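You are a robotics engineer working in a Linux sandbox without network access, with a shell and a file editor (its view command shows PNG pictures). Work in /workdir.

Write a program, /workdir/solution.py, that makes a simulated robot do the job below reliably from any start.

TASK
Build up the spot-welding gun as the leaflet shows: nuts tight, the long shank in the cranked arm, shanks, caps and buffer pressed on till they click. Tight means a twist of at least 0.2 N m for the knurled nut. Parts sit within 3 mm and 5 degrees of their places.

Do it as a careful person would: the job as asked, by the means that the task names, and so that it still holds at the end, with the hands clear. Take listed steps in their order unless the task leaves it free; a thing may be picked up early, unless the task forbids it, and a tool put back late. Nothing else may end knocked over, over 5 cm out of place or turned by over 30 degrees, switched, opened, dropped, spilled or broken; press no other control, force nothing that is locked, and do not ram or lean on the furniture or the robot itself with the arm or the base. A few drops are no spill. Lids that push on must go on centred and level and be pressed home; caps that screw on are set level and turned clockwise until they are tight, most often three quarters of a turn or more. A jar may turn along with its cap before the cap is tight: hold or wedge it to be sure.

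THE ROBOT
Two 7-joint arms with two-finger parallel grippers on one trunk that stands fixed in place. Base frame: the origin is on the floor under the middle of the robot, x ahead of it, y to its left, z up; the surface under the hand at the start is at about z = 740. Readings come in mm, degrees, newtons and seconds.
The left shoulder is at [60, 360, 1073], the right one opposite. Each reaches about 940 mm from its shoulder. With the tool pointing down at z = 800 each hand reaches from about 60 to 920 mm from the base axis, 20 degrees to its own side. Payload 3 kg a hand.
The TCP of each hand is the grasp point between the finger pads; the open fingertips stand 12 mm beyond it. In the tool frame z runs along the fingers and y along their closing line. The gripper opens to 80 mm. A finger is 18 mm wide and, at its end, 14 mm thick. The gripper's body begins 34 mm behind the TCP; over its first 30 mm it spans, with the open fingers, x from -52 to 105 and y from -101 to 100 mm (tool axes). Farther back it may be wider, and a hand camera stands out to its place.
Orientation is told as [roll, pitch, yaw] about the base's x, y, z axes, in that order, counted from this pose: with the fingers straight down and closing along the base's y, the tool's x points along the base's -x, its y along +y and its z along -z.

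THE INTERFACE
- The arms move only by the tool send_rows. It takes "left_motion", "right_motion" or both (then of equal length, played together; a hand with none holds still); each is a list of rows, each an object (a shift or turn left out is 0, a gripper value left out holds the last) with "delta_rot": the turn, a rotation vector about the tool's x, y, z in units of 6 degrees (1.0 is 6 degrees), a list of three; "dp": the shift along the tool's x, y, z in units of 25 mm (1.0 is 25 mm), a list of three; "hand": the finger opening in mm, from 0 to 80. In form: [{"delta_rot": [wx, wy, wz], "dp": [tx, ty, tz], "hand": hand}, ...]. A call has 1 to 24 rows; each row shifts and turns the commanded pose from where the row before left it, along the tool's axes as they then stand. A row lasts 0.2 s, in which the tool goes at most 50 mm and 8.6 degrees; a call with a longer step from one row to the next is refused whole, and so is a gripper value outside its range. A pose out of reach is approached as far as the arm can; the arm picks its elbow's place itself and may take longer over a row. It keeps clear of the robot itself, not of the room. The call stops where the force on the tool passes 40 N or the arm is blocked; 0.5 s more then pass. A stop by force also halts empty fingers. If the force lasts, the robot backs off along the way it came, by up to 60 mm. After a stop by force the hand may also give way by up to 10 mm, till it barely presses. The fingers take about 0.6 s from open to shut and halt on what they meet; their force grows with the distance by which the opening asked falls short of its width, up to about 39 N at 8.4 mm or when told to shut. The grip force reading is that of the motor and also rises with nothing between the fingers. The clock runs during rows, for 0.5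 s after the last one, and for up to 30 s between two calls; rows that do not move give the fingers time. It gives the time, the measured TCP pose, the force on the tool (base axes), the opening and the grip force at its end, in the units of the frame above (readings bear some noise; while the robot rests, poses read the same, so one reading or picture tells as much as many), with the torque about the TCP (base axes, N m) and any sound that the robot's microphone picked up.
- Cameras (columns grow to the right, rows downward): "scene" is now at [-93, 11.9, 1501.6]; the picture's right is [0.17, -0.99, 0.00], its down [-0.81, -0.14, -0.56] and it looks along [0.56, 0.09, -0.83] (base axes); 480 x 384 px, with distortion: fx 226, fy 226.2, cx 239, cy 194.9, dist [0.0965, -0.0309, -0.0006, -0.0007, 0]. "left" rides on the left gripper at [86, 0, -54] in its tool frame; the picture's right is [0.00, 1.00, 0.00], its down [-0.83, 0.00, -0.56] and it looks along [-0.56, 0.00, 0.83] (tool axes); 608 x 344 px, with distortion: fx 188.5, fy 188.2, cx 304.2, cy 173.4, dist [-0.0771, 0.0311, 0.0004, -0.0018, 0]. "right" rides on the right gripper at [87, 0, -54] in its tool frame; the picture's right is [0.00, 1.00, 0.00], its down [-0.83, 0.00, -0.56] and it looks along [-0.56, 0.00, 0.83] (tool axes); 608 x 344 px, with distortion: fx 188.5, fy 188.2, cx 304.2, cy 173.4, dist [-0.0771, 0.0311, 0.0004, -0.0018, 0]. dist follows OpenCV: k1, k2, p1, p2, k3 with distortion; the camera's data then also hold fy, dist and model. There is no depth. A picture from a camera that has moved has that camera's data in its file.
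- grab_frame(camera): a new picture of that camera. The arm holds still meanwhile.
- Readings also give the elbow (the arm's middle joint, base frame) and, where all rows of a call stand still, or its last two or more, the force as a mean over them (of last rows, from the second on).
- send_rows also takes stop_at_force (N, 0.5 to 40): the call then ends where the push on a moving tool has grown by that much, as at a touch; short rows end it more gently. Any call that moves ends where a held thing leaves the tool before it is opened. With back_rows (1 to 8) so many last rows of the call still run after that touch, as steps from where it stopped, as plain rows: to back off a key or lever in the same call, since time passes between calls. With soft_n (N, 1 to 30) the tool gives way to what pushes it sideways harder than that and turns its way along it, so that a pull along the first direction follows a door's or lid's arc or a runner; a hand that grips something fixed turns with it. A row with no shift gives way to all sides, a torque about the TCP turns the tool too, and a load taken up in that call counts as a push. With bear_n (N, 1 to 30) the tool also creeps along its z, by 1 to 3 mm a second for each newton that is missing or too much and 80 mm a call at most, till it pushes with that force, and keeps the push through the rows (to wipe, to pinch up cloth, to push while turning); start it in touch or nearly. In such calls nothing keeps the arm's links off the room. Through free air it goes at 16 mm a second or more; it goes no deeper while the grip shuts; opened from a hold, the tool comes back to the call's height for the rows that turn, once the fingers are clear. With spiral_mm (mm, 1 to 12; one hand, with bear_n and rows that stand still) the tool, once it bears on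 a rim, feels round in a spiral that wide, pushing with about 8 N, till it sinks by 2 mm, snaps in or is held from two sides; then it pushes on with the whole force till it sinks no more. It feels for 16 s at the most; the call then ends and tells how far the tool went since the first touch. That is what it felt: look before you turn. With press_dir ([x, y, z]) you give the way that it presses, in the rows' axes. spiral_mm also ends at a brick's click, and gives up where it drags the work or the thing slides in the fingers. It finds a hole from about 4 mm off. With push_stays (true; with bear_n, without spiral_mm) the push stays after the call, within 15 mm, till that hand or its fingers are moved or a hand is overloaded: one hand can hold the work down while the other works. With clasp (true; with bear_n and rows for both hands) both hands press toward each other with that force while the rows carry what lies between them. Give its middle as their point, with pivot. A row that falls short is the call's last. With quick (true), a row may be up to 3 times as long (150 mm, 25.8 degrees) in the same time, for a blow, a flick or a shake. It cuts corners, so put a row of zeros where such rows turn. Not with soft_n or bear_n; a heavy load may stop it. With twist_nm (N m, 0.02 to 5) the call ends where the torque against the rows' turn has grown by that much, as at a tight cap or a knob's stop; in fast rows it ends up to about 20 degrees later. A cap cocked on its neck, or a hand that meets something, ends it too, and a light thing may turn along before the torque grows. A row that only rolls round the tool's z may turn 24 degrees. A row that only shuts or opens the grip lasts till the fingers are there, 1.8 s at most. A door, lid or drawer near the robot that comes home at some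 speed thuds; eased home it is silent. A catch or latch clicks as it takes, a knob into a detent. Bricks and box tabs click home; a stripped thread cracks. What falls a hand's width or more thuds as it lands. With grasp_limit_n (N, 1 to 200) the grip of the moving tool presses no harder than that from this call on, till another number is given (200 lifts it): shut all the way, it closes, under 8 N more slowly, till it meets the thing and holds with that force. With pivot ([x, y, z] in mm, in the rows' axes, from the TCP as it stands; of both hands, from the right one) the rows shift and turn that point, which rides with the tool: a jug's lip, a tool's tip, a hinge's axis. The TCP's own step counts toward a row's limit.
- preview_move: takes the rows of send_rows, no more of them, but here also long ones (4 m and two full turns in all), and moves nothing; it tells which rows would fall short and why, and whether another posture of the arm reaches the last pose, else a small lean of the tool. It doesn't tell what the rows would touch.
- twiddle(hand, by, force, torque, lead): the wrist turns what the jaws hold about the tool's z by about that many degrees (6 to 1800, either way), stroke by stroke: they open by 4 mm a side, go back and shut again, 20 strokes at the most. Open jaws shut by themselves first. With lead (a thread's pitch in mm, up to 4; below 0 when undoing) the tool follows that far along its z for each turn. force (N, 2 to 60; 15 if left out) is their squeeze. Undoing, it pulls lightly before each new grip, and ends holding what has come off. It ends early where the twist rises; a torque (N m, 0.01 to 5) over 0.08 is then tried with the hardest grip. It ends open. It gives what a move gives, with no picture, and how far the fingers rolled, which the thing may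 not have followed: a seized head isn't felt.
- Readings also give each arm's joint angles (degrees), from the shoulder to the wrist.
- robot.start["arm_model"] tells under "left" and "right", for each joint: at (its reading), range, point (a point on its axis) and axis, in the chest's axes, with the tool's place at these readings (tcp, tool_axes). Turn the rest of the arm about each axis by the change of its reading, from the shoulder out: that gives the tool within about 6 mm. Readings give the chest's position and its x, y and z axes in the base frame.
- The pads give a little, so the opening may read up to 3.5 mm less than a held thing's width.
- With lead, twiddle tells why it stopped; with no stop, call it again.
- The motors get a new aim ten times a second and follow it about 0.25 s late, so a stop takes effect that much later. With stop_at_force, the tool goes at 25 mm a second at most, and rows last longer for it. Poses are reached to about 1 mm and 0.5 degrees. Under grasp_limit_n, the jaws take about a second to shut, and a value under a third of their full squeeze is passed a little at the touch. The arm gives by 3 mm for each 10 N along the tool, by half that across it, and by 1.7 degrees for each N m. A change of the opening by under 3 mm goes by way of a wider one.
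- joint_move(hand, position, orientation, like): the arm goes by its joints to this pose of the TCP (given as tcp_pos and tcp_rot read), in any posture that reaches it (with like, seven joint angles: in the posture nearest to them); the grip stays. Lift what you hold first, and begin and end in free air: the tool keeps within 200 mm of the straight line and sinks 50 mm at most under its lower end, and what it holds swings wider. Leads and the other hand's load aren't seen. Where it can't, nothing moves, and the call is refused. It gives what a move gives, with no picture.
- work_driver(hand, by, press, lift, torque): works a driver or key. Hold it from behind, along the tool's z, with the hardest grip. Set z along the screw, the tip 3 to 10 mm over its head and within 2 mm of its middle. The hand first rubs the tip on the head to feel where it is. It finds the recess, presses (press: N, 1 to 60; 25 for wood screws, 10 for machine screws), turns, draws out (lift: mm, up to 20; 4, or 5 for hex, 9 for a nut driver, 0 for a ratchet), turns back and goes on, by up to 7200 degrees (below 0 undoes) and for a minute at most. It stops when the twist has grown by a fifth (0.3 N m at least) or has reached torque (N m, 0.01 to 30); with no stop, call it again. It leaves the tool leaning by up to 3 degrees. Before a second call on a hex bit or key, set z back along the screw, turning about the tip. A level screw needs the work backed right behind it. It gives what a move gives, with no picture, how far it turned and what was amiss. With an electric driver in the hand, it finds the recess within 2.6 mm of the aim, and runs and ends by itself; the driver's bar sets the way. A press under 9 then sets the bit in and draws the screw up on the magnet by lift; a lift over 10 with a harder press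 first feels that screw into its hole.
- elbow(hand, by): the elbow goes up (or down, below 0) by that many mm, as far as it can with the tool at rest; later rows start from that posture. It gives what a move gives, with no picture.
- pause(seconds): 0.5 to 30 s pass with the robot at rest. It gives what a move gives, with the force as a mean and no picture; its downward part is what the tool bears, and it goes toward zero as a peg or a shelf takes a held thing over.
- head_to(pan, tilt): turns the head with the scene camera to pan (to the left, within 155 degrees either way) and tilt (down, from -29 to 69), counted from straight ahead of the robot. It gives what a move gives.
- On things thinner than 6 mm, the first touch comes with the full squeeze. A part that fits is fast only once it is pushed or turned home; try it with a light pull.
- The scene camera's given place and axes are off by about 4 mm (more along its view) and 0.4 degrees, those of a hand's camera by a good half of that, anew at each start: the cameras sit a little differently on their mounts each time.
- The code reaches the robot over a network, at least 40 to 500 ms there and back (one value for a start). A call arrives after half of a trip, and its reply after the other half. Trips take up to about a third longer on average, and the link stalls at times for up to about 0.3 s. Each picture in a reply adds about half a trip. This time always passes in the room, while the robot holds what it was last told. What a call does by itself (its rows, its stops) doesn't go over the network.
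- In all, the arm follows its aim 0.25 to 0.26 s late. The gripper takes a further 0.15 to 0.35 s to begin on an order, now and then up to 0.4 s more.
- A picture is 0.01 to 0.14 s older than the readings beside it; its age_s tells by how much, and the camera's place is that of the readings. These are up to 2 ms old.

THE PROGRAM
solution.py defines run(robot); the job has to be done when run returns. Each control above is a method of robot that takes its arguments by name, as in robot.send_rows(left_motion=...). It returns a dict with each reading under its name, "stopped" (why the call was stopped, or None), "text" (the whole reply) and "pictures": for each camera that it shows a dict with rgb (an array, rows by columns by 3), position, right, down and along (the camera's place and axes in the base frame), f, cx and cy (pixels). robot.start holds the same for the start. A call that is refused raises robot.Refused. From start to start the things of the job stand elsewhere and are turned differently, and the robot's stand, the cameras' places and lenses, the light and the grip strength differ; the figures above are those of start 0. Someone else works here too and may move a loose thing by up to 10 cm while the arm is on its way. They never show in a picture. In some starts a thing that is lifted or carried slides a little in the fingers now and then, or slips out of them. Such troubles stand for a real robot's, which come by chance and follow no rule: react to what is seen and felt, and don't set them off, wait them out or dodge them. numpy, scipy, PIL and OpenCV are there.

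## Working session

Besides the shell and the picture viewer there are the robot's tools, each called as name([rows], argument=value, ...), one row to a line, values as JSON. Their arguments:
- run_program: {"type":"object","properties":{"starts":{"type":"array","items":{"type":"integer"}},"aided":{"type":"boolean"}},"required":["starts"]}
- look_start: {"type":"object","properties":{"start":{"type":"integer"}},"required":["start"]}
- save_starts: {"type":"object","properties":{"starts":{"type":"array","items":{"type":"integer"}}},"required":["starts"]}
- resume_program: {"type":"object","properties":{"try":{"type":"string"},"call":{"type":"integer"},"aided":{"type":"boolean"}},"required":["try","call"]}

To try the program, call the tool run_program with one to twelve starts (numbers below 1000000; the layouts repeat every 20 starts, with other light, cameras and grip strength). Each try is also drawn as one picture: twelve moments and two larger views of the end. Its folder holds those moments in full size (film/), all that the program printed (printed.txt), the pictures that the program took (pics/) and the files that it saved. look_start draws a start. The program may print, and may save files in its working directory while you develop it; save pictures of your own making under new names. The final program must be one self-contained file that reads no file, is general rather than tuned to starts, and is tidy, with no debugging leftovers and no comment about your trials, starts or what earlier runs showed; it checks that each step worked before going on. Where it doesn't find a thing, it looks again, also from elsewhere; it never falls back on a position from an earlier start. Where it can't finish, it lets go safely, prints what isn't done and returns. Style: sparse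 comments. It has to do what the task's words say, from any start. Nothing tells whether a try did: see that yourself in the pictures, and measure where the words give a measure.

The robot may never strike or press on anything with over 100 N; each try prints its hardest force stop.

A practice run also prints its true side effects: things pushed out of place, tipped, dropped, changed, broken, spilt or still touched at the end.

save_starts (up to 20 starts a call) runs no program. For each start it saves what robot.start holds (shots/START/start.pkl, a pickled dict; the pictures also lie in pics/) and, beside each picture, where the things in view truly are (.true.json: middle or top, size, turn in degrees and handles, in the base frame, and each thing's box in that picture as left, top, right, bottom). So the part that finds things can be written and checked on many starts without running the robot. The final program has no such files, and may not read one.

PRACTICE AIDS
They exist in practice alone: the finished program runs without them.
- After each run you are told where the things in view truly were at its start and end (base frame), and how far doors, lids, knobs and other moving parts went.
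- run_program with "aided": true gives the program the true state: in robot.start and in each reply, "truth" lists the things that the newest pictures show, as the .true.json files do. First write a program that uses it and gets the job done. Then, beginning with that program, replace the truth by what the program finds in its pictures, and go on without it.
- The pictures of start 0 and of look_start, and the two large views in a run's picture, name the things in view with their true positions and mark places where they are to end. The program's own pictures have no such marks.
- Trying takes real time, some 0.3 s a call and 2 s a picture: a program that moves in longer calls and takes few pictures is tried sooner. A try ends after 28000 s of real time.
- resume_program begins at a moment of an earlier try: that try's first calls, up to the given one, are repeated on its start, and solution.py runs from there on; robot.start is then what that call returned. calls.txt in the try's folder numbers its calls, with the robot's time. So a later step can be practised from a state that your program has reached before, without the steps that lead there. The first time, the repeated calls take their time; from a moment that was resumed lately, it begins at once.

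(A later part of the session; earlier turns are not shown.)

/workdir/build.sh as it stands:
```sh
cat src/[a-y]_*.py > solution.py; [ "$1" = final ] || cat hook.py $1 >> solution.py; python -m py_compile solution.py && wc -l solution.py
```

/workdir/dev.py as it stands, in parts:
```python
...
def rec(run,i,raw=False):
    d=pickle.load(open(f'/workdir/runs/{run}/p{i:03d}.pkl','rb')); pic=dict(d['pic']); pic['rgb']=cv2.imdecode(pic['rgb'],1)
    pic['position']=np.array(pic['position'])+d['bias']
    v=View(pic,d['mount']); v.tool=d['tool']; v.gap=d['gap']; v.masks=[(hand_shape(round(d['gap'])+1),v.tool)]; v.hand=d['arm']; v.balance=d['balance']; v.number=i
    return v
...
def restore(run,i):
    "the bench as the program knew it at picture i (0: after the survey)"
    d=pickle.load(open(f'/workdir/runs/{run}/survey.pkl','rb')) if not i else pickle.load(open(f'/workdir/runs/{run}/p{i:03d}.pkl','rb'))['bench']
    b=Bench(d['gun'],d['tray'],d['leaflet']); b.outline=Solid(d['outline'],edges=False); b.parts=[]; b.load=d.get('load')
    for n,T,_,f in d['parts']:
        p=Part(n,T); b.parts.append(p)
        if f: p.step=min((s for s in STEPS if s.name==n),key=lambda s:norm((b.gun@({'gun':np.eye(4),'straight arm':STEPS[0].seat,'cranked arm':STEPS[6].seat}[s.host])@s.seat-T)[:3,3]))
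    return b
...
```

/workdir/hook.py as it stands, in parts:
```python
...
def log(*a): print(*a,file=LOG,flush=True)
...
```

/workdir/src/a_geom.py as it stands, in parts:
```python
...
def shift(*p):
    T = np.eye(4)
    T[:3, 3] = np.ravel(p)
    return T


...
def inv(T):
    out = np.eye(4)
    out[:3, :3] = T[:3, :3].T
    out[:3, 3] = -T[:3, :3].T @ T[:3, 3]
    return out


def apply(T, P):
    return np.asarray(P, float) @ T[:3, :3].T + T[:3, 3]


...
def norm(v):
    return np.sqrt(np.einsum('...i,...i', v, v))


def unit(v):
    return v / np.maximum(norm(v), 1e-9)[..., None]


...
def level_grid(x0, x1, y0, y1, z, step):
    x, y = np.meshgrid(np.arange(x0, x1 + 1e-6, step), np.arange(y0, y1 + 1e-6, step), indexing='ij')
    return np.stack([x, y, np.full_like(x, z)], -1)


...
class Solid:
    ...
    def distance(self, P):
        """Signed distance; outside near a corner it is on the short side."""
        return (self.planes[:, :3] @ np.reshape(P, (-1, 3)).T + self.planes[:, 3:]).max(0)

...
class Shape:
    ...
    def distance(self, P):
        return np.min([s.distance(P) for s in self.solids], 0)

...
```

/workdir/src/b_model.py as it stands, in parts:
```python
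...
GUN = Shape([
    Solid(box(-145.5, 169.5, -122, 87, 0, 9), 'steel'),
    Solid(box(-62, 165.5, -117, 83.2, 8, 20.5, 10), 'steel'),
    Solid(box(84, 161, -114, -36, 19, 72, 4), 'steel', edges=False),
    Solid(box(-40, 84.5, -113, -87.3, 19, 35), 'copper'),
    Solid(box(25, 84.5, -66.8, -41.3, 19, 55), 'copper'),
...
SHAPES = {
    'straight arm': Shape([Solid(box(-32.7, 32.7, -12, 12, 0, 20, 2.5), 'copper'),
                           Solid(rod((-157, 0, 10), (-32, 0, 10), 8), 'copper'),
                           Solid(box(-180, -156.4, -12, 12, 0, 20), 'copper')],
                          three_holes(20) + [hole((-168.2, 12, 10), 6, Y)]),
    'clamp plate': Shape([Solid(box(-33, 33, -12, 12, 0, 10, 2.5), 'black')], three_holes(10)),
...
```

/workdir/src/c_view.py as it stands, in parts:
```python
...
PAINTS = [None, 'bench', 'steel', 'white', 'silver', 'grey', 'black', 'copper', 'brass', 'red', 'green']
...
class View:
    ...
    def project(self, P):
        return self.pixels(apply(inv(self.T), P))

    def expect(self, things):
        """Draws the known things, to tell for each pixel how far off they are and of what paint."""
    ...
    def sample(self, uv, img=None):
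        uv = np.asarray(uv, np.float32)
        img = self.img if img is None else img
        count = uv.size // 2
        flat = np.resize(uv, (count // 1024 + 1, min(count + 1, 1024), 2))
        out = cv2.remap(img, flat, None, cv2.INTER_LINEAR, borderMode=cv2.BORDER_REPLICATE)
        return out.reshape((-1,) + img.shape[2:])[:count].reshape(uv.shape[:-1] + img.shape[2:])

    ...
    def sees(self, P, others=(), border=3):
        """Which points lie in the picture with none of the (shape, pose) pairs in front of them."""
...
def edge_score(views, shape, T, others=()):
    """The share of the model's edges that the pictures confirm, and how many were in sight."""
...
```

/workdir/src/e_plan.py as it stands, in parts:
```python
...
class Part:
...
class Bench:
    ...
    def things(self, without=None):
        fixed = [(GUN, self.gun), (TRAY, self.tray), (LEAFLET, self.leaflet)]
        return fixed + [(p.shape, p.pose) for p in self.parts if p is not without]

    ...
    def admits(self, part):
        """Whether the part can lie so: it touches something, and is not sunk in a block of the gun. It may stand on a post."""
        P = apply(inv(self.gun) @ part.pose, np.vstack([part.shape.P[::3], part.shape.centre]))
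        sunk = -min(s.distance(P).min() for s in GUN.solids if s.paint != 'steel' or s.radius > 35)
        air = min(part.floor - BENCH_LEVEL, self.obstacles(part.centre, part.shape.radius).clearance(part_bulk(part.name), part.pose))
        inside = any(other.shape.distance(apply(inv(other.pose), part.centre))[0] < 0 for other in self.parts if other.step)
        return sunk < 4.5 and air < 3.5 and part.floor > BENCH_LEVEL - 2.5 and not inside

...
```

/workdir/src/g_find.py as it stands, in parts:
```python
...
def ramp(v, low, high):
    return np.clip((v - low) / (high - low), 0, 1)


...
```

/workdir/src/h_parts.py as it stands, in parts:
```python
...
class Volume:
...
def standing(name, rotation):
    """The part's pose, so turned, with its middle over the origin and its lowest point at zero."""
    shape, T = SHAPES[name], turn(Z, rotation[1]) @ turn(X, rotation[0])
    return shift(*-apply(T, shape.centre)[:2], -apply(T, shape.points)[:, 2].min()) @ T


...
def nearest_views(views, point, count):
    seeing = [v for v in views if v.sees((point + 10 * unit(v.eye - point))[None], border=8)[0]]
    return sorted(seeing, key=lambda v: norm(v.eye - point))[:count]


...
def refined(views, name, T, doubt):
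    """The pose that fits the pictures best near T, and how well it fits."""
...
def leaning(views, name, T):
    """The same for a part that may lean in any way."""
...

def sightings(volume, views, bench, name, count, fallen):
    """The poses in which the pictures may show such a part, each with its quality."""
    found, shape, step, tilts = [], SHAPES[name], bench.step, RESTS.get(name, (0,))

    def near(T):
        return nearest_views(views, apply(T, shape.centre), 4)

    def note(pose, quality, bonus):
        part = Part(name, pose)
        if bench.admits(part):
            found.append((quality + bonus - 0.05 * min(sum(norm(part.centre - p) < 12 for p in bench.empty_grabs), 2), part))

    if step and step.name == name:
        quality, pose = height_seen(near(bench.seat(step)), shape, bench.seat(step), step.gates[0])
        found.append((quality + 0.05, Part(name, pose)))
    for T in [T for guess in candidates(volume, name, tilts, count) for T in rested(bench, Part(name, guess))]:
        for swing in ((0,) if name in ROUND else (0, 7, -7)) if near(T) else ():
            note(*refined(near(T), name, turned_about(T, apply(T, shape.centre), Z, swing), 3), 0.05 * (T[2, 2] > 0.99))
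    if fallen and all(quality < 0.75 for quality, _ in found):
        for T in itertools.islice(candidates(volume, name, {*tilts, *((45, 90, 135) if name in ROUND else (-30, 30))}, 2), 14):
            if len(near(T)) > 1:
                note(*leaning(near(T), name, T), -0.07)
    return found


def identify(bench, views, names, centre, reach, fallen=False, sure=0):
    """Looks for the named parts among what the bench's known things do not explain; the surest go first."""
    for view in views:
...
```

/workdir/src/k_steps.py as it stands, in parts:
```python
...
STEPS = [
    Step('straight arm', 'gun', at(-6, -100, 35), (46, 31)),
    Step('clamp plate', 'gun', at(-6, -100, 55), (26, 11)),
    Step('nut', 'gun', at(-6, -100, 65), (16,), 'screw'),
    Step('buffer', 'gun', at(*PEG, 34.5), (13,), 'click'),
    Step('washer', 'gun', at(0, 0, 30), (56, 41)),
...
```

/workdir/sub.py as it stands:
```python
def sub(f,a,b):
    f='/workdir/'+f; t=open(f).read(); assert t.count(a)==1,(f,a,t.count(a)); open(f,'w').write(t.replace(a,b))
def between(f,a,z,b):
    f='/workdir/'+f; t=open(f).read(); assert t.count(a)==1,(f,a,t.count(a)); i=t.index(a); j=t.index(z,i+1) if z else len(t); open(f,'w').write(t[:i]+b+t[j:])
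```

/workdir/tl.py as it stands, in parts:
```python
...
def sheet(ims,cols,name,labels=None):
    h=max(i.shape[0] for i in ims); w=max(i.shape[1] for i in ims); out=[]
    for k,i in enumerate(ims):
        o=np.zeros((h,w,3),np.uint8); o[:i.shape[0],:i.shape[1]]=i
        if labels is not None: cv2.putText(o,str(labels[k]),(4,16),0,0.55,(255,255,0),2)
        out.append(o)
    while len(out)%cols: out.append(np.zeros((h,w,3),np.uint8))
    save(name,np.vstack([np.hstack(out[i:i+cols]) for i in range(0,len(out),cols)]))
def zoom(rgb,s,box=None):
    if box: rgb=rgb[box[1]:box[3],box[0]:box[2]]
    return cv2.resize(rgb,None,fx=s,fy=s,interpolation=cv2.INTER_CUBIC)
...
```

```bash
cd /workdir && export OMP_NUM_THREADS=1 PYTHONPATH=.:$PYTHONPATH && cat > /tmp/r3.py <<'EOF'
from dev import *
run='017_start45'; b=restore(run,62); c=apply(b.gun,(126,-13,29)); ims=[]
for i in (62,63,64):
    v=rec(run,i).expect([t for t in b.things() if t[0] is not SHAPES['sleeve']])
    light=np.log(v.img.mean(2)+4); g=np.hypot(*np.gradient(light)); busy=cv2.morphologyEx(cv2.blur(g,(3,3)),cv2.MORPH_CLOSE,np.ones((7,7)))
    flat=cv2.morphologyEx(v.depth,cv2.MORPH_GRADIENT,np.ones((5,5)))<7
    uv=v.project(c); lo=np.clip(uv-(110,90),0,v.size-(220,180)).astype(int); bx=list(np.r_[lo,lo+(220,180)])
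    m=np.dstack([ramp(busy,0.012,0.03)*255]*3); m[~(flat&(v.expected==PAINTS.index('steel'))),:2]*=0.3
    ims+=[zoom(m.astype(np.uint8),2,bx)]
sheet(ims,3,'v/a.png',['62','63','64'])
EOF
python /tmp/r3.py; tail -5 /tmp/f3.txt | cut -c1-200
```

```text
(no output)
```

View /workdir/v/a.png

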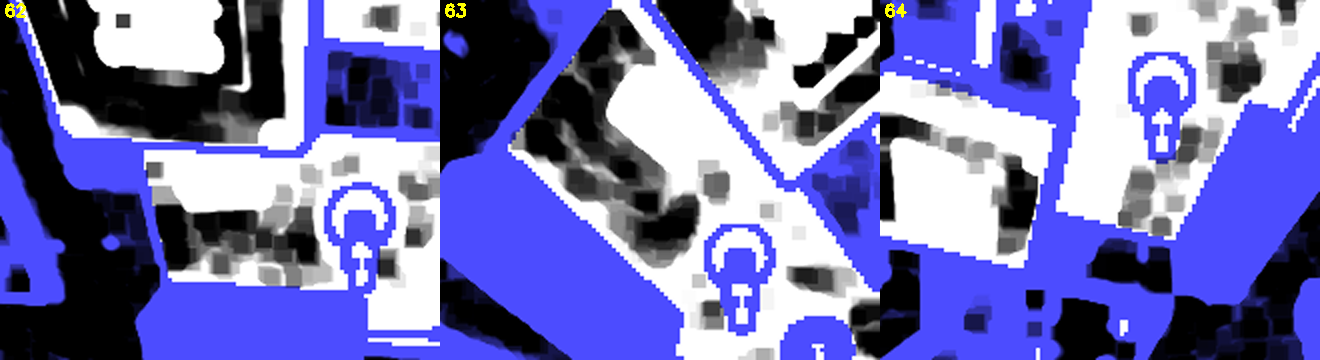

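```bash
cd /workdir && export OMP_NUM_THREADS=1 PYTHONPATH=.:$PYTHONPATH && python - <<'EOF'
from sub import sub
sub('src/h_parts.py', '''def sightings(volume, views, bench, name, count, fallen):''', '''def sleeve_outlines(bench, views):
    """The grey sleeve does not stand out from the gun's steel by its paint. Gives the poses there whose outlines fall best on edges."""
    P = np.vstack([level_grid(-145, 170, -122, 87, z, 2.5).reshape(-1, 3) for z in (18.8, 30.3, 81.8)])
    P = apply(bench.gun, P[np.abs(GUN.distance(P) - 9.5) < 1])
    yaws = np.arange(0, 180, 10)
    scores, weight = np.zeros((len(P), len(yaws))), np.ones((len(P), 1))
    for view in sorted(views, key=lambda v: norm(v.eye - P.mean(0)))[:5]:
        slopes = np.dstack(np.gradient(np.log(view.img.mean(2) + 4))[::-1])
        slopes[cv2.morphologyEx(view.depth, cv2.MORPH_GRADIENT, np.ones((5, 5))) > 8] = 0
        seen = view.sees(P)
        weight[seen] += 1
        for k, axis in enumerate(map(across, yaws) if seen.any() else ()):
            side, sides = unit(np.cross(axis, P[seen] - view.eye)), []
            for out, along in ((9.8 * side, 15 * axis), (-9.8 * side, 15 * axis), (15 * axis, 9.8 * side), (-15 * axis, 9.8 * side)):
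                uv = view.project(P[seen] + out + np.linspace(-0.8, 0.8, 5)[:, None, None] * np.atleast_2d(along))
                normal = unit(uv[-1] - uv[0])[:, ::-1] * (1, -1)
                sides.append(ramp(np.abs((view.sample(uv, slopes) * normal).sum(2)), 0.01, 0.05).mean(0))
            scores[seen, k] += np.sqrt(sides[0] * sides[1]) + (sides[2] + sides[3]) / 4
    scores /= weight
    for _ in range(6):
        i, k = np.unravel_index(scores.argmax(), scores.shape)
        scores[norm(P - P[i]) < 12] = 0
        yield shift(P[i] - 9.8 * Z) @ standing('sleeve', (90, yaws[k] + 90))


def sightings(volume, views, bench, name, count, fallen):''')
sub('src/h_parts.py', '''                note(*leaning(near(T), name, T), -0.07)
''', '''                note(*leaning(near(T), name, T), -0.07)
        for T in sleeve_outlines(bench, views) if name == 'sleeve' else ():
            if len(near(T)) > 1:
                T = refined(near(T), name, T, 3)[0]
                note(T, edge_score(near(T), shape, T)[0], 0)
''')
EOF
cat > /tmp/r4.py <<'EOF'
from dev import *
run='017_start45'; b=restore(run,62); b.parts=[p for p in b.parts if p.name!='sleeve']; b.step=STEPS[5]
def test(run,b,ids):
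    vs=[rec(run,i).expect(b.things()) for i in ids]; t=time.time()
    for T in sleeve_outlines(b,vs):
        n=nearest_views(vs,apply(T,SHAPES['sleeve'].centre),4); U,q=refined(n,'sleeve',T,3)
        print('  ',apply(inv(b.gun)@U,SHAPES['sleeve'].centre).round(),len(n),'match %.2f edge %.2f'%(q,edge_score(n,SHAPES['sleeve'],U)[0]),b.admits(Part('sleeve',U)))
    print(run,ids,'%.1fs'%(time.time()-t)); return vs
vs=test(run,b,[62,63,64]); f=identify(b,vs,['sleeve'],apply(b.gun,(64,0,35)),130,True,0.5); print([apply(inv(b.gun),p.centre).round() for p in f])
test(run,b,[66,67,68]); test(run,b,range(92,110))
for r in ('017_start41','017_start46','018_start55'):
    b=restore(r,0); test(r,b,[1,2,3,4])
EOF
python /tmp/r4.py; tail -5 /tmp/f3.txt | cut -c1-200
```

```text
   [126. -13.  30.] 3 match 0.40 edge 0.63 True
   [114. -18.  30.] 3 match 0.24 edge 0.23 True
   [103. -21.  30.] 3 match 0.20 edge 0.16 True
   [125. -26.  30.] 3 match 0.28 edge 0.31 False
   [ 36. -19.  30.] 3 match 0.21 edge 0.17 True
   [123. -73.  82.] 2 match 0.29 edge 0.33 True
017_start45 [62, 63, 64] 1.9s
[array([126., -13.,  30.])]
   [ 99. -21.  30.] 3 match 0.22 edge 0.19 True
   [ 85. -84.  82.] 2 match 0.20 edge 0.17 True
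   [ 76. -70.  82.] 3 match 0.01 edge 0.19 True
   [40. 55. 30.] 3 match 0.13 edge 0.17 True
   [ 86. -49.  82.] 2 match 0.04 edge 0.22 True
   [ 91. -68.  82.] 3 match 0.21 edge 0.17 True
017_start45 [66, 67, 68] 1.9s
   [124. -68.  82.] 4 match 0.08 edge 0.38 True
   [29. 39. 30.] 4 match 0.19 edge 0.15 True
   [114. -18.  30.] 4 match 0.28 edge 0.32 True
   [33.  0. 30.] 4 match 0.23 edge 0.21 True
   [45. 31. 30.] 4 match 0.19 edge 0.15 True
   [ 96. -25.  30.] 4 match 0.21 edge 0.23 False
017_start45 range(92, 110) 2.9s
fitted 20Traceback (most recent call last):
  File "/tmp/r4.py", line 12, in <module>
    b=restore(r,0); test(r,b,[1,2,3,4])
                    ~~~~^^^^^^^^^^^^^^^
  File "/tmp/r4.py", line 6, in test
    n=nearest_views(vs,apply(T,SHAPES['sleeve'].centre),4); U,q=refined(n,'sleeve',T,3)
                                                                ~~~~~~~^^^^^^^^^^^^^^^^
  File "/workdir/src/h_parts.py", line 183, in refined
    return T, match(views, shape, T)
              ~~~~~^^^^^^^^^^^^^^^^^
  File "/workdir/src/h_parts.py", line 174, in match
    return np.sqrt(edge_score(views, shape, T)[0]) * paint_scorer(views, shape, T, 8)(T)
                                                     ~~~~~~~~~~~~^^^^^^^^^^^^^^^^^^^^
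  File "/workdir/src/h_parts.py", line 151, in paint_scorer
    shows, telling = evidence(window, paints)
                     ~~~~~~~~^^^^^^^^^^^^^^^^
  File "/workdir/src/h_parts.py", line 18, in evidence
    return paint_maps(view, paints), telling
           ~~~~~~~~~~^^^^^^^^^^^^^^
  File "/workdir/src/g_find.py", line 21, in paint_maps
    r, g, b = np.log((view.img + 4) / (view.balance + 4).astype(np.float32)).transpose(2, 0, 1)
                                       ~~~~~~~~~~~~~^~~
TypeError: unsupported operand type(s) for +: 'NoneType' and 'int'
```

```bash
cd /workdir && tail -c 300 /tmp/f3.txt; grep -c . /tmp/f3.txt; sh build.sh && mkdir -p bak/src019 && cp src/*.py bak/src019/
```

```text
fitted 20
1
2733 solution.py
```

run_program(starts=[64,65,66,67,68,69,70,71,72,73,74,75], aided=true)

```text
start 64: the program ran to its end; ended at 2008 s after 1249 calls; force stops 0; side effects: none; picture: runs/019_start64/film.png
truly, at the start (base frame, mm): straight copper arm middle [299.0, 212.0, 750.0], turned -92.0 degrees; black clamp plate middle [421.0, 266.0, 745.0], turned 142.0 degrees; thrust washer middle [491.0, -181.0, 757.0], turned -82.0 degrees; cranked moving arm middle [313.0, 497.0, 760.0], turned -96.0 degrees; large pivot bush middle [654.0, -156.0, 752.0], turned 127.0 degrees; spacer sleeve middle [675.0, -77.0, 755.0], turned 48.0 degrees; green side plate middle [298.0, 19.0, 745.0], turned 9.0 degrees; small link bush middle [299.0, -294.0, 747.0], turned -46.0 degrees; link pin middle [359.0, 101.0, 759.0], turned -176.0 degrees; braided copper shunt middle [473.0, 542.0, 747.0], turned 1.0 degrees; knurled nut middle [361.0, -119.0, 747.0], turned 87.0 degrees; knurled nut middle [285.0, -346.0, 747.0], turned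 12.0 degrees; knurled nut middle [291.0, -199.0, 747.0], turned 124.0 degrees; knurled nut middle [311.0, -36.0, 747.0], turned 179.0 degrees; knurled nut middle [489.0, -118.0, 747.0], turned 12.0 degrees; rubber buffer middle [753.0, -166.0, 749.0], turned 8.0 degrees
truly, at the end (base frame, mm): straight copper arm middle [396.0, 170.0, 785.0], turned -90.0 degrees; black clamp plate middle [396.0, 96.0, 800.0], turned 90.0 degrees; cranked moving arm middle [525.0, 173.0, 795.0], turned -91.0 degrees; spacer sleeve middle [496.0, 26.0, 785.0], turned 3.0 degrees; green side plate middle [496.0, 58.0, 805.0], turned 90.0 degrees; small link bush middle [558.0, 83.0, 793.0], turned -3.0 degrees; link pin middle [558.0, 82.0, 793.0], turned 57.0 degrees; braided copper shunt middle [486.0, 100.0, 802.0], turned -90.0 degrees; knurled nut middle [496.0, 26.0, 818.0], turned 117.0 degrees; knurled nut middle [529.0, 150.0, 807.0], turned 53.0 degrees; knurled nut middle [442.0, 52.0, 807.0], turned 77.0 degrees; knurled nut middle [396.0, 96.0, 812.0], turned 139.0 degrees; knurled nut middle [496.0, 90.0, 818.0], turned 82.0 degrees; rubber buffer middle [563.0, 134.0, 784.0], turned 36.0 degrees; domed electrode cap middle [434.0, 265.0, 785.0], turned 90.0 degrees; long electrode shank middle [512.0, 266.0, 785.0], turned 89.0 degrees

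start 65: the program ran to its end; ended at 2581 s after 1553 calls; force stops 0; side effects: none; picture: runs/019_start65/film.png
truly, at the start (base frame, mm): straight copper arm middle [312.0, 296.0, 750.0], turned -87.0 degrees; black clamp plate middle [566.0, 428.0, 745.0], turned -170.0 degrees; thrust washer middle [588.0, -87.0, 757.0], turned -90.0 degrees; cranked moving arm middle [334.0, 539.0, 760.0], turned -93.0 degrees; large pivot bush middle [526.0, 3.0, 751.0], turned -180.0 degrees; spacer sleeve middle [505.0, -85.0, 763.0], turned 13.0 degrees; green side plate middle [443.0, 402.0, 745.0], turned 83.0 degrees; small link bush middle [382.0, -100.0, 747.0], turned -31.0 degrees; link pin middle [303.0, -148.0, 759.0], turned 124.0 degrees; braided copper shunt middle [489.0, 579.0, 747.0], turned 30.0 degrees; knurled nut middle [391.0, 212.0, 747.0], turned 131.0 degrees; knurled nut middle [480.0, -293.0, 747.0], turned 108.0 degrees; knurled nut middle [313.0, -33.0, 747.0], turned 12.0 degrees; knurled nut middle [391.0, -31.0, 747.0], turned 65.0 degrees; knurled nut middle [384.0, -294.0, 747.0], turned -146.0 degrees; rubber buffer middle [659.0, -114.0, 749.0], turned 148.0 degrees
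truly, at the end (base frame, mm): straight copper arm middle [446.0, 270.0, 785.0], turned -90.0 degrees; black clamp plate middle [446.0, 196.0, 800.0], turned 90.0 degrees; cranked moving arm middle [574.0, 273.0, 795.0], turned -90.0 degrees; spacer sleeve middle [546.0, 126.0, 785.0], turned 12.0 degrees; green side plate middle [546.0, 158.0, 805.0], turned -90.0 degrees; small link bush middle [608.0, 182.0, 793.0], turned 28.0 degrees; link pin middle [608.0, 182.0, 793.0], turned 169.0 degrees; braided copper shunt middle [535.0, 201.0, 802.0], turned -90.0 degrees; knurled nut middle [578.0, 250.0, 807.0], turned 128.0 degrees; knurled nut middle [546.0, 126.0, 818.0], turned 157.0 degrees; knurled nut middle [546.0, 190.0, 818.0], turned 64.0 degrees; knurled nut middle [446.0, 196.0, 812.0], turned 66.0 degrees; knurled nut middle [492.0, 152.0, 807.0], turned -179.0 degrees; rubber buffer middle [613.0, 234.0, 784.0], turned 178.0 degrees; short electrode shank middle [463.0, 365.0, 785.0], turned 90.0 degrees; domed electrode cap middle [484.0, 365.0, 785.0], turned 90.0 degrees

start 66: the program ran to its end; ended at 2604 s after 1326 calls; force stops 0; side effects: none; picture: runs/019_start66/film.png
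truly, at the start (base frame, mm): straight copper arm middle [300.0, 227.0, 750.0], turned -96.0 degrees; black clamp plate middle [383.0, 280.0, 745.0], turned -63.0 degrees; thrust washer middle [585.0, -170.0, 757.0], turned -89.0 degrees; cranked moving arm middle [449.0, 595.0, 760.0], turned -48.0 degrees; large pivot bush middle [331.0, -271.0, 752.0], turned 169.0 degrees; spacer sleeve middle [352.0, -93.0, 755.0], turned 178.0 degrees; green side plate middle [374.0, 134.0, 745.0], turned -86.0 degrees; small link bush middle [666.0, -217.0, 747.0], turned 68.0 degrees; link pin middle [639.0, 50.0, 759.0], turned 82.0 degrees; braided copper shunt middle [438.0, 392.0, 747.0], turned 7.0 degrees; knurled nut middle [281.0, -40.0, 747.0], turned -98.0 degrees; knurled nut middle [719.0, -199.0, 747.0], turned 124.0 degrees; knurled nut middle [325.0, 52.0, 747.0], turned -29.0 degrees; knurled nut middle [347.0, -22.0, 747.0], turned -64.0 degrees; knurled nut middle [324.0, -171.0, 747.0], turned -152.0 degrees; rubber buffer middle [573.0, -110.0, 749.0], turned -127.0 degrees
truly, at the end (base frame, mm): straight copper arm middle [446.0, 170.0, 785.0], turned -90.0 degrees; black clamp plate middle [446.0, 96.0, 800.0], turned -90.0 degrees; cranked moving arm middle [574.0, 173.0, 795.0], turned -91.0 degrees; spacer sleeve middle [546.0, 26.0, 785.0], turned 178.0 degrees; green side plate middle [546.0, 58.0, 805.0], turned -90.0 degrees; small link bush middle [608.0, 82.0, 793.0], turned 101.0 degrees; link pin middle [608.0, 82.0, 793.0], turned 56.0 degrees; braided copper shunt middle [535.0, 100.0, 802.0], turned -90.0 degrees; knurled nut middle [546.0, 26.0, 818.0], turned -62.0 degrees; knurled nut middle [578.0, 150.0, 807.0], turned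 76.0 degrees; knurled nut middle [446.0, 96.0, 812.0], turned -54.0 degrees; knurled nut middle [546.0, 90.0, 818.0], turned -46.0 degrees; knurled nut middle [492.0, 52.0, 807.0], turned 176.0 degrees; rubber buffer middle [613.0, 134.0, 784.0], turned -51.0 degrees; short electrode shank middle [461.0, 265.0, 785.0], turned 90.0 degrees; domed electrode cap middle [483.0, 265.0, 785.0], turned 90.0 degrees

start 67: the program ran to its end; ended at 3001 s after 1721 calls; force stops 0; side effects: xgun shank is still touched; xgun tip is still touched; picture: runs/019_start67/film.png
truly, at the start (base frame, mm): straight copper arm middle [560.0, 295.0, 750.0], turned -90.0 degrees; black clamp plate middle [571.0, 138.0, 745.0], turned 11.0 degrees; thrust washer middle [788.0, -34.0, 757.0], turned -91.0 degrees; cranked moving arm middle [569.0, 600.0, 760.0], turned -90.0 degrees; large pivot bush middle [515.0, -240.0, 752.0], turned -55.0 degrees; spacer sleeve middle [862.0, 146.0, 749.0], turned -82.0 degrees; green side plate middle [725.0, 468.0, 745.0], turned -62.0 degrees; small link bush middle [848.0, -8.0, 747.0], turned -132.0 degrees; link pin middle [835.0, 39.0, 759.0], turned 131.0 degrees; braided copper shunt middle [782.0, 697.0, 747.0], turned -154.0 degrees; knurled nut middle [589.0, 4.0, 747.0], turned -76.0 degrees; knurled nut middle [652.0, 34.0, 747.0], turned -75.0 degrees; knurled nut middle [580.0, -175.0, 747.0], turned 11.0 degrees; knurled nut middle [897.0, -89.0, 747.0], turned 107.0 degrees; knurled nut middle [593.0, -111.0, 747.0], turned -168.0 degrees; rubber buffer middle [559.0, -58.0, 749.0], turned -44.0 degrees
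truly, at the end (base frame, mm): straight copper arm middle [646.0, 320.0, 785.0], turned -90.0 degrees; black clamp plate middle [646.0, 246.0, 800.0], turned -90.0 degrees; cranked moving arm middle [774.0, 322.0, 795.0], turned -90.0 degrees; green side plate middle [746.0, 208.0, 805.0], turned 90.0 degrees; link pin middle [808.0, 231.0, 793.0], turned -154.0 degrees; braided copper shunt middle [735.0, 250.0, 802.0], turned -90.0 degrees; knurled nut middle [646.0, 246.0, 812.0], turned -149.0 degrees; knurled nut middle [692.0, 202.0, 807.0], turned -93.0 degrees; knurled nut middle [746.0, 176.0, 818.0], turned 46.0 degrees; knurled nut middle [778.0, 299.0, 807.0], turned 61.0 degrees; knurled nut middle [746.0, 240.0, 818.0], turned -101.0 degrees; short electrode shank middle [665.0, 415.0, 783.0], turned 92.0 degrees; domed electrode cap middle [686.0, 415.0, 780.0], turned 92.0 degrees; long electrode shank middle [761.0, 414.0, 785.0], turned 90.0 degrees; domed electrode cap middle [657.0, -169.0, 756.0], turned 89.0 degrees; leaflet middle [1009.0, 177.0, 873.0], turned -89.0 degrees
too long

start 68: the program ran to its end; ended at 2631 s after 1436 calls; force stops 0; side effects: none; picture: runs/019_start68/film.png
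truly, at the start (base frame, mm): straight copper arm middle [401.0, 304.0, 750.0], turned -89.0 degrees; black clamp plate middle [670.0, 622.0, 745.0], turned -73.0 degrees; thrust washer middle [654.0, -78.0, 757.0], turned -97.0 degrees; cranked moving arm middle [471.0, 569.0, 760.0], turned -107.0 degrees; large pivot bush middle [647.0, 2.0, 751.0], turned 140.0 degrees; spacer sleeve middle [787.0, -98.0, 755.0], turned -18.0 degrees; green side plate middle [475.0, 233.0, 745.0], turned -90.0 degrees; small link bush middle [549.0, -208.0, 755.0], turned 97.0 degrees; link pin middle [633.0, -136.0, 767.0], turned -120.0 degrees; braided copper shunt middle [654.0, 463.0, 747.0], turned -31.0 degrees; knurled nut middle [482.0, 137.0, 747.0], turned 177.0 degrees; knurled nut middle [442.0, -45.0, 747.0], turned -64.0 degrees; knurled nut middle [433.0, -138.0, 747.0], turned 6.0 degrees; knurled nut middle [389.0, -159.0, 747.0], turned -82.0 degrees; knurled nut middle [401.0, -266.0, 747.0], turned 177.0 degrees; rubber buffer middle [827.0, -59.0, 749.0], turned -145.0 degrees
truly, at the end (base frame, mm): straight copper arm middle [545.0, 270.0, 785.0], turned -89.0 degrees; black clamp plate middle [546.0, 196.0, 800.0], turned -89.0 degrees; cranked moving arm middle [675.0, 272.0, 795.0], turned -91.0 degrees; spacer sleeve middle [646.0, 126.0, 785.0], turned 8.0 degrees; green side plate middle [646.0, 158.0, 805.0], turned -90.0 degrees; small link bush middle [708.0, 181.0, 793.0], turned 103.0 degrees; link pin middle [708.0, 181.0, 794.0], turned -84.0 degrees; braided copper shunt middle [635.0, 200.0, 802.0], turned -90.0 degrees; knurled nut middle [546.0, 196.0, 812.0], turned 73.0 degrees; knurled nut middle [646.0, 190.0, 818.0], turned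 -33.0 degrees; knurled nut middle [646.0, 126.0, 818.0], turned 11.0 degrees; knurled nut middle [592.0, 152.0, 807.0], turned -116.0 degrees; knurled nut middle [678.0, 249.0, 807.0], turned -141.0 degrees; rubber buffer middle [713.0, 234.0, 784.0], turned 140.0 degrees; short electrode shank middle [560.0, 365.0, 785.0], turned 91.0 degrees; domed electrode cap middle [581.0, 366.0, 785.0], turned 91.0 degrees

start 69: the program ran to its end; ended at 2198 s after 1351 calls; force stops 0; side effects: none; picture: runs/019_start69/film.png
truly, at the start (base frame, mm): straight copper arm middle [323.0, 161.0, 750.0], turned -85.0 degrees; black clamp plate middle [548.0, 312.0, 745.0], turned -59.0 degrees; thrust washer middle [579.0, -134.0, 757.0], turned -85.0 degrees; cranked moving arm middle [349.0, 406.0, 760.0], turned 81.0 degrees; large pivot bush middle [360.0, -317.0, 752.0], turned 8.0 degrees; spacer sleeve middle [544.0, -298.0, 763.0], turned -143.0 degrees; green side plate middle [387.0, 95.0, 745.0], turned -88.0 degrees; small link bush middle [584.0, -250.0, 756.0], turned 88.0 degrees; link pin middle [304.0, -152.0, 759.0], turned 21.0 degrees; braided copper shunt middle [528.0, 475.0, 747.0], turned -129.0 degrees; knurled nut middle [461.0, 281.0, 747.0], turned -81.0 degrees; knurled nut middle [316.0, -79.0, 747.0], turned 51.0 degrees; knurled nut middle [363.0, 5.0, 747.0], turned 12.0 degrees; knurled nut middle [666.0, -164.0, 747.0], turned -30.0 degrees; knurled nut middle [660.0, -357.0, 747.0], turned -158.0 degrees; rubber buffer middle [495.0, -377.0, 749.0], turned 172.0 degrees
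truly, at the end (base frame, mm): straight copper arm middle [445.0, 170.0, 785.0], turned -89.0 degrees; black clamp plate middle [446.0, 96.0, 800.0], turned -90.0 degrees; cranked moving arm middle [574.0, 173.0, 795.0], turned -90.0 degrees; spacer sleeve middle [546.0, 26.0, 785.0], turned -82.0 degrees; green side plate middle [546.0, 58.0, 805.0], turned -90.0 degrees; small link bush middle [608.0, 82.0, 793.0], turned 58.0 degrees; link pin middle [608.0, 82.0, 793.0], turned 55.0 degrees; braided copper shunt middle [535.0, 100.0, 802.0], turned -90.0 degrees; knurled nut middle [446.0, 96.0, 812.0], turned -179.0 degrees; knurled nut middle [492.0, 52.0, 807.0], turned 0.0 degrees; knurled nut middle [546.0, 90.0, 818.0], turned -1.0 degrees; knurled nut middle [546.0, 26.0, 818.0], turned 21.0 degrees; knurled nut middle [578.0, 150.0, 807.0], turned -161.0 degrees; rubber buffer middle [613.0, 134.0, 784.0], turned -144.0 degrees; short electrode shank middle [460.0, 265.0, 785.0], turned 91.0 degrees; domed electrode cap middle [481.0, 265.0, 785.0], turned 91.0 degrees

start 70: the program ran to its end; ended at 2396 s after 1426 calls; force stops 0; side effects: none; picture: runs/019_start70/film.png
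truly, at the start (base frame, mm): straight copper arm middle [428.0, 391.0, 750.0], turned -79.0 degrees; black clamp plate middle [428.0, 186.0, 745.0], turned 100.0 degrees; thrust washer middle [677.0, -10.0, 757.0], turned -90.0 degrees; cranked moving arm middle [515.0, 678.0, 760.0], turned -109.0 degrees; large pivot bush middle [740.0, -124.0, 752.0], turned 125.0 degrees; spacer sleeve middle [506.0, 72.0, 755.0], turned -172.0 degrees; green side plate middle [493.0, 162.0, 745.0], turned 107.0 degrees; small link bush middle [739.0, 41.0, 747.0], turned -176.0 degrees; link pin middle [449.0, -87.0, 759.0], turned -11.0 degrees; braided copper shunt middle [688.0, 441.0, 747.0], turned -172.0 degrees; knurled nut middle [561.0, 419.0, 747.0], turned -19.0 degrees; knurled nut middle [466.0, -220.0, 747.0], turned 104.0 degrees; knurled nut middle [550.0, 51.0, 747.0], turned -118.0 degrees; knurled nut middle [459.0, 76.0, 747.0], turned -117.0 degrees; knurled nut middle [410.0, 12.0, 747.0], turned -79.0 degrees; rubber buffer middle [398.0, -109.0, 749.0], turned -118.0 degrees
truly, at the end (base frame, mm): straight copper arm middle [545.0, 320.0, 785.0], turned -89.0 degrees; black clamp plate middle [546.0, 246.0, 800.0], turned 91.0 degrees; cranked moving arm middle [673.0, 323.0, 795.0], turned -90.0 degrees; spacer sleeve middle [646.0, 176.0, 785.0], turned -24.0 degrees; green side plate middle [646.0, 208.0, 805.0], turned 90.0 degrees; small link bush middle [708.0, 232.0, 793.0], turned -79.0 degrees; link pin middle [708.0, 232.0, 793.0], turned 12.0 degrees; braided copper shunt middle [635.0, 250.0, 802.0], turned -90.0 degrees; knurled nut middle [546.0, 246.0, 812.0], turned -149.0 degrees; knurled nut middle [592.0, 202.0, 807.0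], turned 74.0 degrees; knurled nut middle [677.0, 300.0, 807.0], turned -50.0 degrees; knurled nut middle [646.0, 240.0, 818.0], turned -113.0 degrees; knurled nut middle [646.0, 176.0, 818.0], turned -45.0 degrees; rubber buffer middle [713.0, 284.0, 784.0], turned -76.0 degrees; short electrode shank middle [560.0, 415.0, 785.0], turned 91.0 degrees; domed electrode cap middle [582.0, 416.0, 785.0], turned 91.0 degrees

start 71: the program ran to its end; ended at 426 s after 194 calls; force stops 0; side effects: none; picture: runs/019_start71/film.png
truly, at the start (base frame, mm): straight copper arm middle [263.0, 243.0, 750.0], turned -91.0 degrees; black clamp plate middle [311.0, 253.0, 745.0], turned 85.0 degrees; thrust washer middle [509.0, -115.0, 757.0], turned -91.0 degrees; cranked moving arm middle [286.0, 478.0, 760.0], turned -87.0 degrees; large pivot bush middle [348.0, -29.0, 752.0], turned 173.0 degrees; spacer sleeve middle [468.0, -224.0, 763.0], turned -19.0 degrees; green side plate middle [298.0, 38.0, 745.0], turned -11.0 degrees; small link bush middle [523.0, -313.0, 747.0], turned -23.0 degrees; link pin middle [547.0, -56.0, 759.0], turned -147.0 degrees; braided copper shunt middle [463.0, 459.0, 747.0], turned 106.0 degrees; knurled nut middle [313.0, -187.0, 747.0], turned -97.0 degrees; knurled nut middle [246.0, -87.0, 747.0], turned -91.0 degrees; knurled nut middle [280.0, -29.0, 747.0], turned -98.0 degrees; knurled nut middle [383.0, -324.0, 747.0], turned 121.0 degrees; knurled nut middle [275.0, -131.0, 747.0], turned 176.0 degrees; rubber buffer middle [568.0, -348.0, 749.0], turned -103.0 degrees
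truly, at the end (base frame, mm): straight copper arm middle [396.0, 220.0, 785.0], turned -90.0 degrees; black clamp plate middle [311.0, 253.0, 745.0], turned 85.0 degrees; thrust washer middle [509.0, -115.0, 757.0], turned -91.0 degrees; cranked moving arm middle [286.0, 478.0, 760.0], turned -87.0 degrees; large pivot bush middle [348.0, -29.0, 752.0], turned 173.0 degrees; spacer sleeve middle [468.0, -224.0, 763.0], turned -19.0 degrees; green side plate middle [298.0, 38.0, 745.0], turned -11.0 degrees; small link bush middle [523.0, -313.0, 747.0], turned -23.0 degrees; link pin middle [547.0, -56.0, 759.0], turned -147.0 degrees; braided copper shunt middle [463.0, 459.0, 747.0], turned 106.0 degrees; knurled nut middle [313.0, -187.0, 747.0], turned -97.0 degrees; knurled nut middle [246.0, -87.0, 747.0], turned -91.0 degrees; knurled nut middle [280.0, -29.0, 747.0], turned -98.0 degrees; knurled nut middle [383.0, -324.0, 747.0], turned 121.0 degrees; knurled nut middle [275.0, -131.0, 747.0], turned 176.0 degrees; rubber buffer middle [568.0, -348.0, 749.0], turned -103.0 degrees
Stopped: the clamp plate is nowhere to be seen. Not fitted: clamp plate, nut, buffer, washer, sleeve, cranked arm, large bush, small bush, pin, side plate, nut, nut, shunt, nut, nut, short shank, long shank, cap, cap.

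start 72: the program ran to its end; ended at 2166 s after 1291 calls; force stops 0; side effects: none; picture: runs/019_start72/film.png
truly, at the start (base frame, mm): straight copper arm middle [412.0, 138.0, 750.0], turned -97.0 degrees; black clamp plate middle [619.0, 340.0, 745.0], turned -162.0 degrees; thrust washer middle [627.0, -110.0, 757.0], turned -90.0 degrees; cranked moving arm middle [454.0, 498.0, 760.0], turned -104.0 degrees; large pivot bush middle [569.0, -341.0, 752.0], turned -64.0 degrees; spacer sleeve middle [419.0, -47.0, 755.0], turned 126.0 degrees; green side plate middle [458.0, 314.0, 745.0], turned 36.0 degrees; small link bush middle [441.0, -334.0, 747.0], turned 105.0 degrees; link pin middle [460.0, -389.0, 759.0], turned 40.0 degrees; braided copper shunt middle [659.0, 493.0, 747.0], turned 8.0 degrees; knurled nut middle [371.0, 293.0, 747.0], turned 18.0 degrees; knurled nut middle [727.0, -48.0, 747.0], turned 32.0 degrees; knurled nut middle [390.0, -127.0, 747.0], turned -179.0 degrees; knurled nut middle [345.0, -205.0, 747.0], turned -35.0 degrees; knurled nut middle [428.0, -223.0, 747.0], turned 66.0 degrees; rubber buffer middle [572.0, -65.0, 749.0], turned -39.0 degrees
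truly, at the end (base frame, mm): straight copper arm middle [496.0, 220.0, 785.0], turned -90.0 degrees; black clamp plate middle [496.0, 146.0, 800.0], turned 90.0 degrees; cranked moving arm middle [623.0, 223.0, 795.0], turned -90.0 degrees; spacer sleeve middle [596.0, 76.0, 785.0], turned 126.0 degrees; green side plate middle [596.0, 108.0, 805.0], turned -90.0 degrees; small link bush middle [658.0, 132.0, 793.0], turned 171.0 degrees; link pin middle [658.0, 132.0, 793.0], turned 102.0 degrees; braided copper shunt middle [586.0, 150.0, 802.0], turned -90.0 degrees; knurled nut middle [496.0, 146.0, 812.0], turned 4.0 degrees; knurled nut middle [596.0, 140.0, 818.0], turned 79.0 degrees; knurled nut middle [596.0, 76.0, 818.0], turned -141.0 degrees; knurled nut middle [627.0, 200.0, 807.0], turned 13.0 degrees; knurled nut middle [542.0, 102.0, 807.0], turned 109.0 degrees; rubber buffer middle [663.0, 184.0, 784.0], turned 39.0 degrees; short electrode shank middle [511.0, 315.0, 785.0], turned 90.0 degrees; domed electrode cap middle [533.0, 315.0, 785.0], turned 90.0 degrees

start 73: the program ran to its end; ended at 2518 s after 1415 calls; force stops 0; side effects: none; picture: runs/019_start73/film.png
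truly, at the start (base frame, mm): straight copper arm middle [426.0, 187.0, 750.0], turned -89.0 degrees; black clamp plate middle [526.0, 272.0, 745.0], turned -118.0 degrees; thrust washer middle [677.0, -160.0, 757.0], turned -90.0 degrees; cranked moving arm middle [538.0, 428.0, 760.0], turned -91.0 degrees; large pivot bush middle [758.0, -301.0, 752.0], turned -94.0 degrees; spacer sleeve middle [459.0, -394.0, 755.0], turned 89.0 degrees; green side plate middle [481.0, 79.0, 745.0], turned -90.0 degrees; small link bush middle [461.0, -116.0, 747.0], turned -83.0 degrees; link pin middle [724.0, -385.0, 759.0], turned -146.0 degrees; braided copper shunt middle [690.0, 338.0, 747.0], turned -156.0 degrees; knurled nut middle [475.0, -71.0, 747.0], turned -125.0 degrees; knurled nut middle [403.0, 4.0, 747.0], turned -154.0 degrees; knurled nut middle [466.0, -232.0, 747.0], turned 171.0 degrees; knurled nut middle [557.0, -391.0, 747.0], turned 67.0 degrees; knurled nut middle [458.0, -182.0, 747.0], turned 174.0 degrees; rubber buffer middle [775.0, -106.0, 749.0], turned 179.0 degrees
truly, at the end (base frame, mm): straight copper arm middle [545.0, 170.0, 785.0], turned -90.0 degrees; black clamp plate middle [546.0, 96.0, 800.0], turned 90.0 degrees; cranked moving arm middle [675.0, 173.0, 795.0], turned -90.0 degrees; spacer sleeve middle [646.0, 26.0, 785.0], turned 119.0 degrees; green side plate middle [646.0, 58.0, 805.0], turned -90.0 degrees; small link bush middle [708.0, 83.0, 793.0], turned -40.0 degrees; link pin middle [708.0, 82.0, 793.0], turned -123.0 degrees; braided copper shunt middle [635.0, 100.0, 802.0], turned -90.0 degrees; knurled nut middle [646.0, 90.0, 818.0], turned -120.0 degrees; knurled nut middle [546.0, 96.0, 812.0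], turned -156.0 degrees; knurled nut middle [592.0, 52.0, 807.0], turned -146.0 degrees; knurled nut middle [678.0, 150.0, 807.0], turned 47.0 degrees; knurled nut middle [646.0, 26.0, 818.0], turned -156.0 degrees; rubber buffer middle [713.0, 134.0, 784.0], turned -137.0 degrees; short electrode shank middle [560.0, 265.0, 785.0], turned 90.0 degrees; domed electrode cap middle [582.0, 265.0, 785.0], turned 90.0 degrees

start 74: the program ran to its end; ended at 2299 s after 1362 calls; force stops 0; side effects: none; picture: runs/019_start74/film.png
truly, at the start (base frame, mm): straight copper arm middle [258.0, 267.0, 750.0], turned -88.0 degrees; black clamp plate middle [407.0, 431.0, 745.0], turned -135.0 degrees; thrust washer middle [527.0, -60.0, 757.0], turned -90.0 degrees; cranked moving arm middle [309.0, 668.0, 760.0], turned -101.0 degrees; large pivot bush middle [600.0, -261.0, 752.0], turned 75.0 degrees; spacer sleeve middle [274.0, -117.0, 755.0], turned 179.0 degrees; green side plate middle [329.0, 96.0, 745.0], turned 58.0 degrees; small link bush middle [324.0, -115.0, 747.0], turned -130.0 degrees; link pin middle [412.0, 9.0, 759.0], turned 42.0 degrees; braided copper shunt middle [626.0, 569.0, 747.0], turned 167.0 degrees; knurled nut middle [333.0, 207.0, 747.0], turned 163.0 degrees; knurled nut middle [281.0, -3.0, 747.0], turned -5.0 degrees; knurled nut middle [330.0, 3.0, 747.0], turned 176.0 degrees; knurled nut middle [291.0, -275.0, 747.0], turned 29.0 degrees; knurled nut middle [344.0, -310.0, 747.0], turned 42.0 degrees; rubber buffer middle [260.0, -172.0, 749.0], turned 90.0 degrees
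truly, at the end (base frame, mm): straight copper arm middle [396.0, 270.0, 785.0], turned -90.0 degrees; black clamp plate middle [396.0, 196.0, 800.0], turned 90.0 degrees; cranked moving arm middle [524.0, 273.0, 795.0], turned -90.0 degrees; spacer sleeve middle [496.0, 126.0, 785.0], turned -127.0 degrees; green side plate middle [496.0, 158.0, 805.0], turned 90.0 degrees; small link bush middle [558.0, 183.0, 793.0], turned -79.0 degrees; link pin middle [558.0, 183.0, 793.0], turned 125.0 degrees; braided copper shunt middle [485.0, 200.0, 802.0], turned -90.0 degrees; knurled nut middle [528.0, 250.0, 807.0], turned 174.0 degrees; knurled nut middle [496.0, 190.0, 818.0], turned -20.0 degrees; knurled nut middle [396.0, 196.0, 812.0], turned 159.0 degrees; knurled nut middle [496.0, 126.0, 818.0], turned 85.0 degrees; knurled nut middle [442.0, 152.0, 807.0], turned 15.0 degrees; rubber buffer middle [563.0, 234.0, 784.0], turned 150.0 degrees; short electrode shank middle [412.0, 365.0, 785.0], turned 90.0 degrees; domed electrode cap middle [435.0, 365.0, 785.0], turned 90.0 degrees

start 75: the program ran to its end; ended at 2232 s after 1316 calls; force stops 0; side effects: none; picture: runs/019_start75/film.png
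truly, at the start (base frame, mm): straight copper arm middle [367.0, 122.0, 750.0], turned -105.0 degrees; black clamp plate middle [497.0, 288.0, 745.0], turned 63.0 degrees; thrust washer middle [577.0, -210.0, 757.0], turned -90.0 degrees; cranked moving arm middle [351.0, 428.0, 760.0], turned -94.0 degrees; large pivot bush middle [572.0, -152.0, 752.0], turned -90.0 degrees; spacer sleeve middle [332.0, -349.0, 755.0], turned 9.0 degrees; green side plate middle [588.0, 261.0, 745.0], turned 127.0 degrees; small link bush middle [729.0, -190.0, 747.0], turned 121.0 degrees; link pin middle [371.0, -172.0, 759.0], turned 154.0 degrees; braided copper shunt middle [608.0, 482.0, 747.0], turned 65.0 degrees; knurled nut middle [363.0, -77.0, 747.0], turned -52.0 degrees; knurled nut middle [275.0, -119.0, 747.0], turned 54.0 degrees; knurled nut middle [339.0, -436.0, 747.0], turned -106.0 degrees; knurled nut middle [287.0, 12.0, 747.0], turned -149.0 degrees; knurled nut middle [368.0, -276.0, 747.0], turned -50.0 degrees; rubber buffer middle [705.0, -395.0, 749.0], turned -135.0 degrees
truly, at the end (base frame, mm): straight copper arm middle [446.0, 120.0, 785.0], turned -90.0 degrees; black clamp plate middle [446.0, 46.0, 800.0], turned 90.0 degrees; cranked moving arm middle [574.0, 124.0, 795.0], turned -90.0 degrees; spacer sleeve middle [546.0, -24.0, 785.0], turned 22.0 degrees; green side plate middle [546.0, 8.0, 805.0], turned 90.0 degrees; small link bush middle [608.0, 33.0, 793.0], turned 139.0 degrees; link pin middle [608.0, 33.0, 793.0], turned -145.0 degrees; braided copper shunt middle [535.0, 51.0, 802.0], turned -90.0 degrees; knurled nut middle [446.0, 46.0, 812.0], turned -38.0 degrees; knurled nut middle [546.0, -24.0, 818.0], turned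 67.0 degrees; knurled nut middle [578.0, 101.0, 807.0], turned -109.0 degrees; knurled nut middle [546.0, 40.0, 818.0], turned -168.0 degrees; knurled nut middle [492.0, 2.0, 807.0], turned -98.0 degrees; rubber buffer middle [613.0, 84.0, 784.0], turned -67.0 degrees; short electrode shank middle [461.0, 215.0, 785.0], turned 90.0 degrees; domed electrode cap middle [483.0, 215.0, 785.0], turned 90.0 degrees
```

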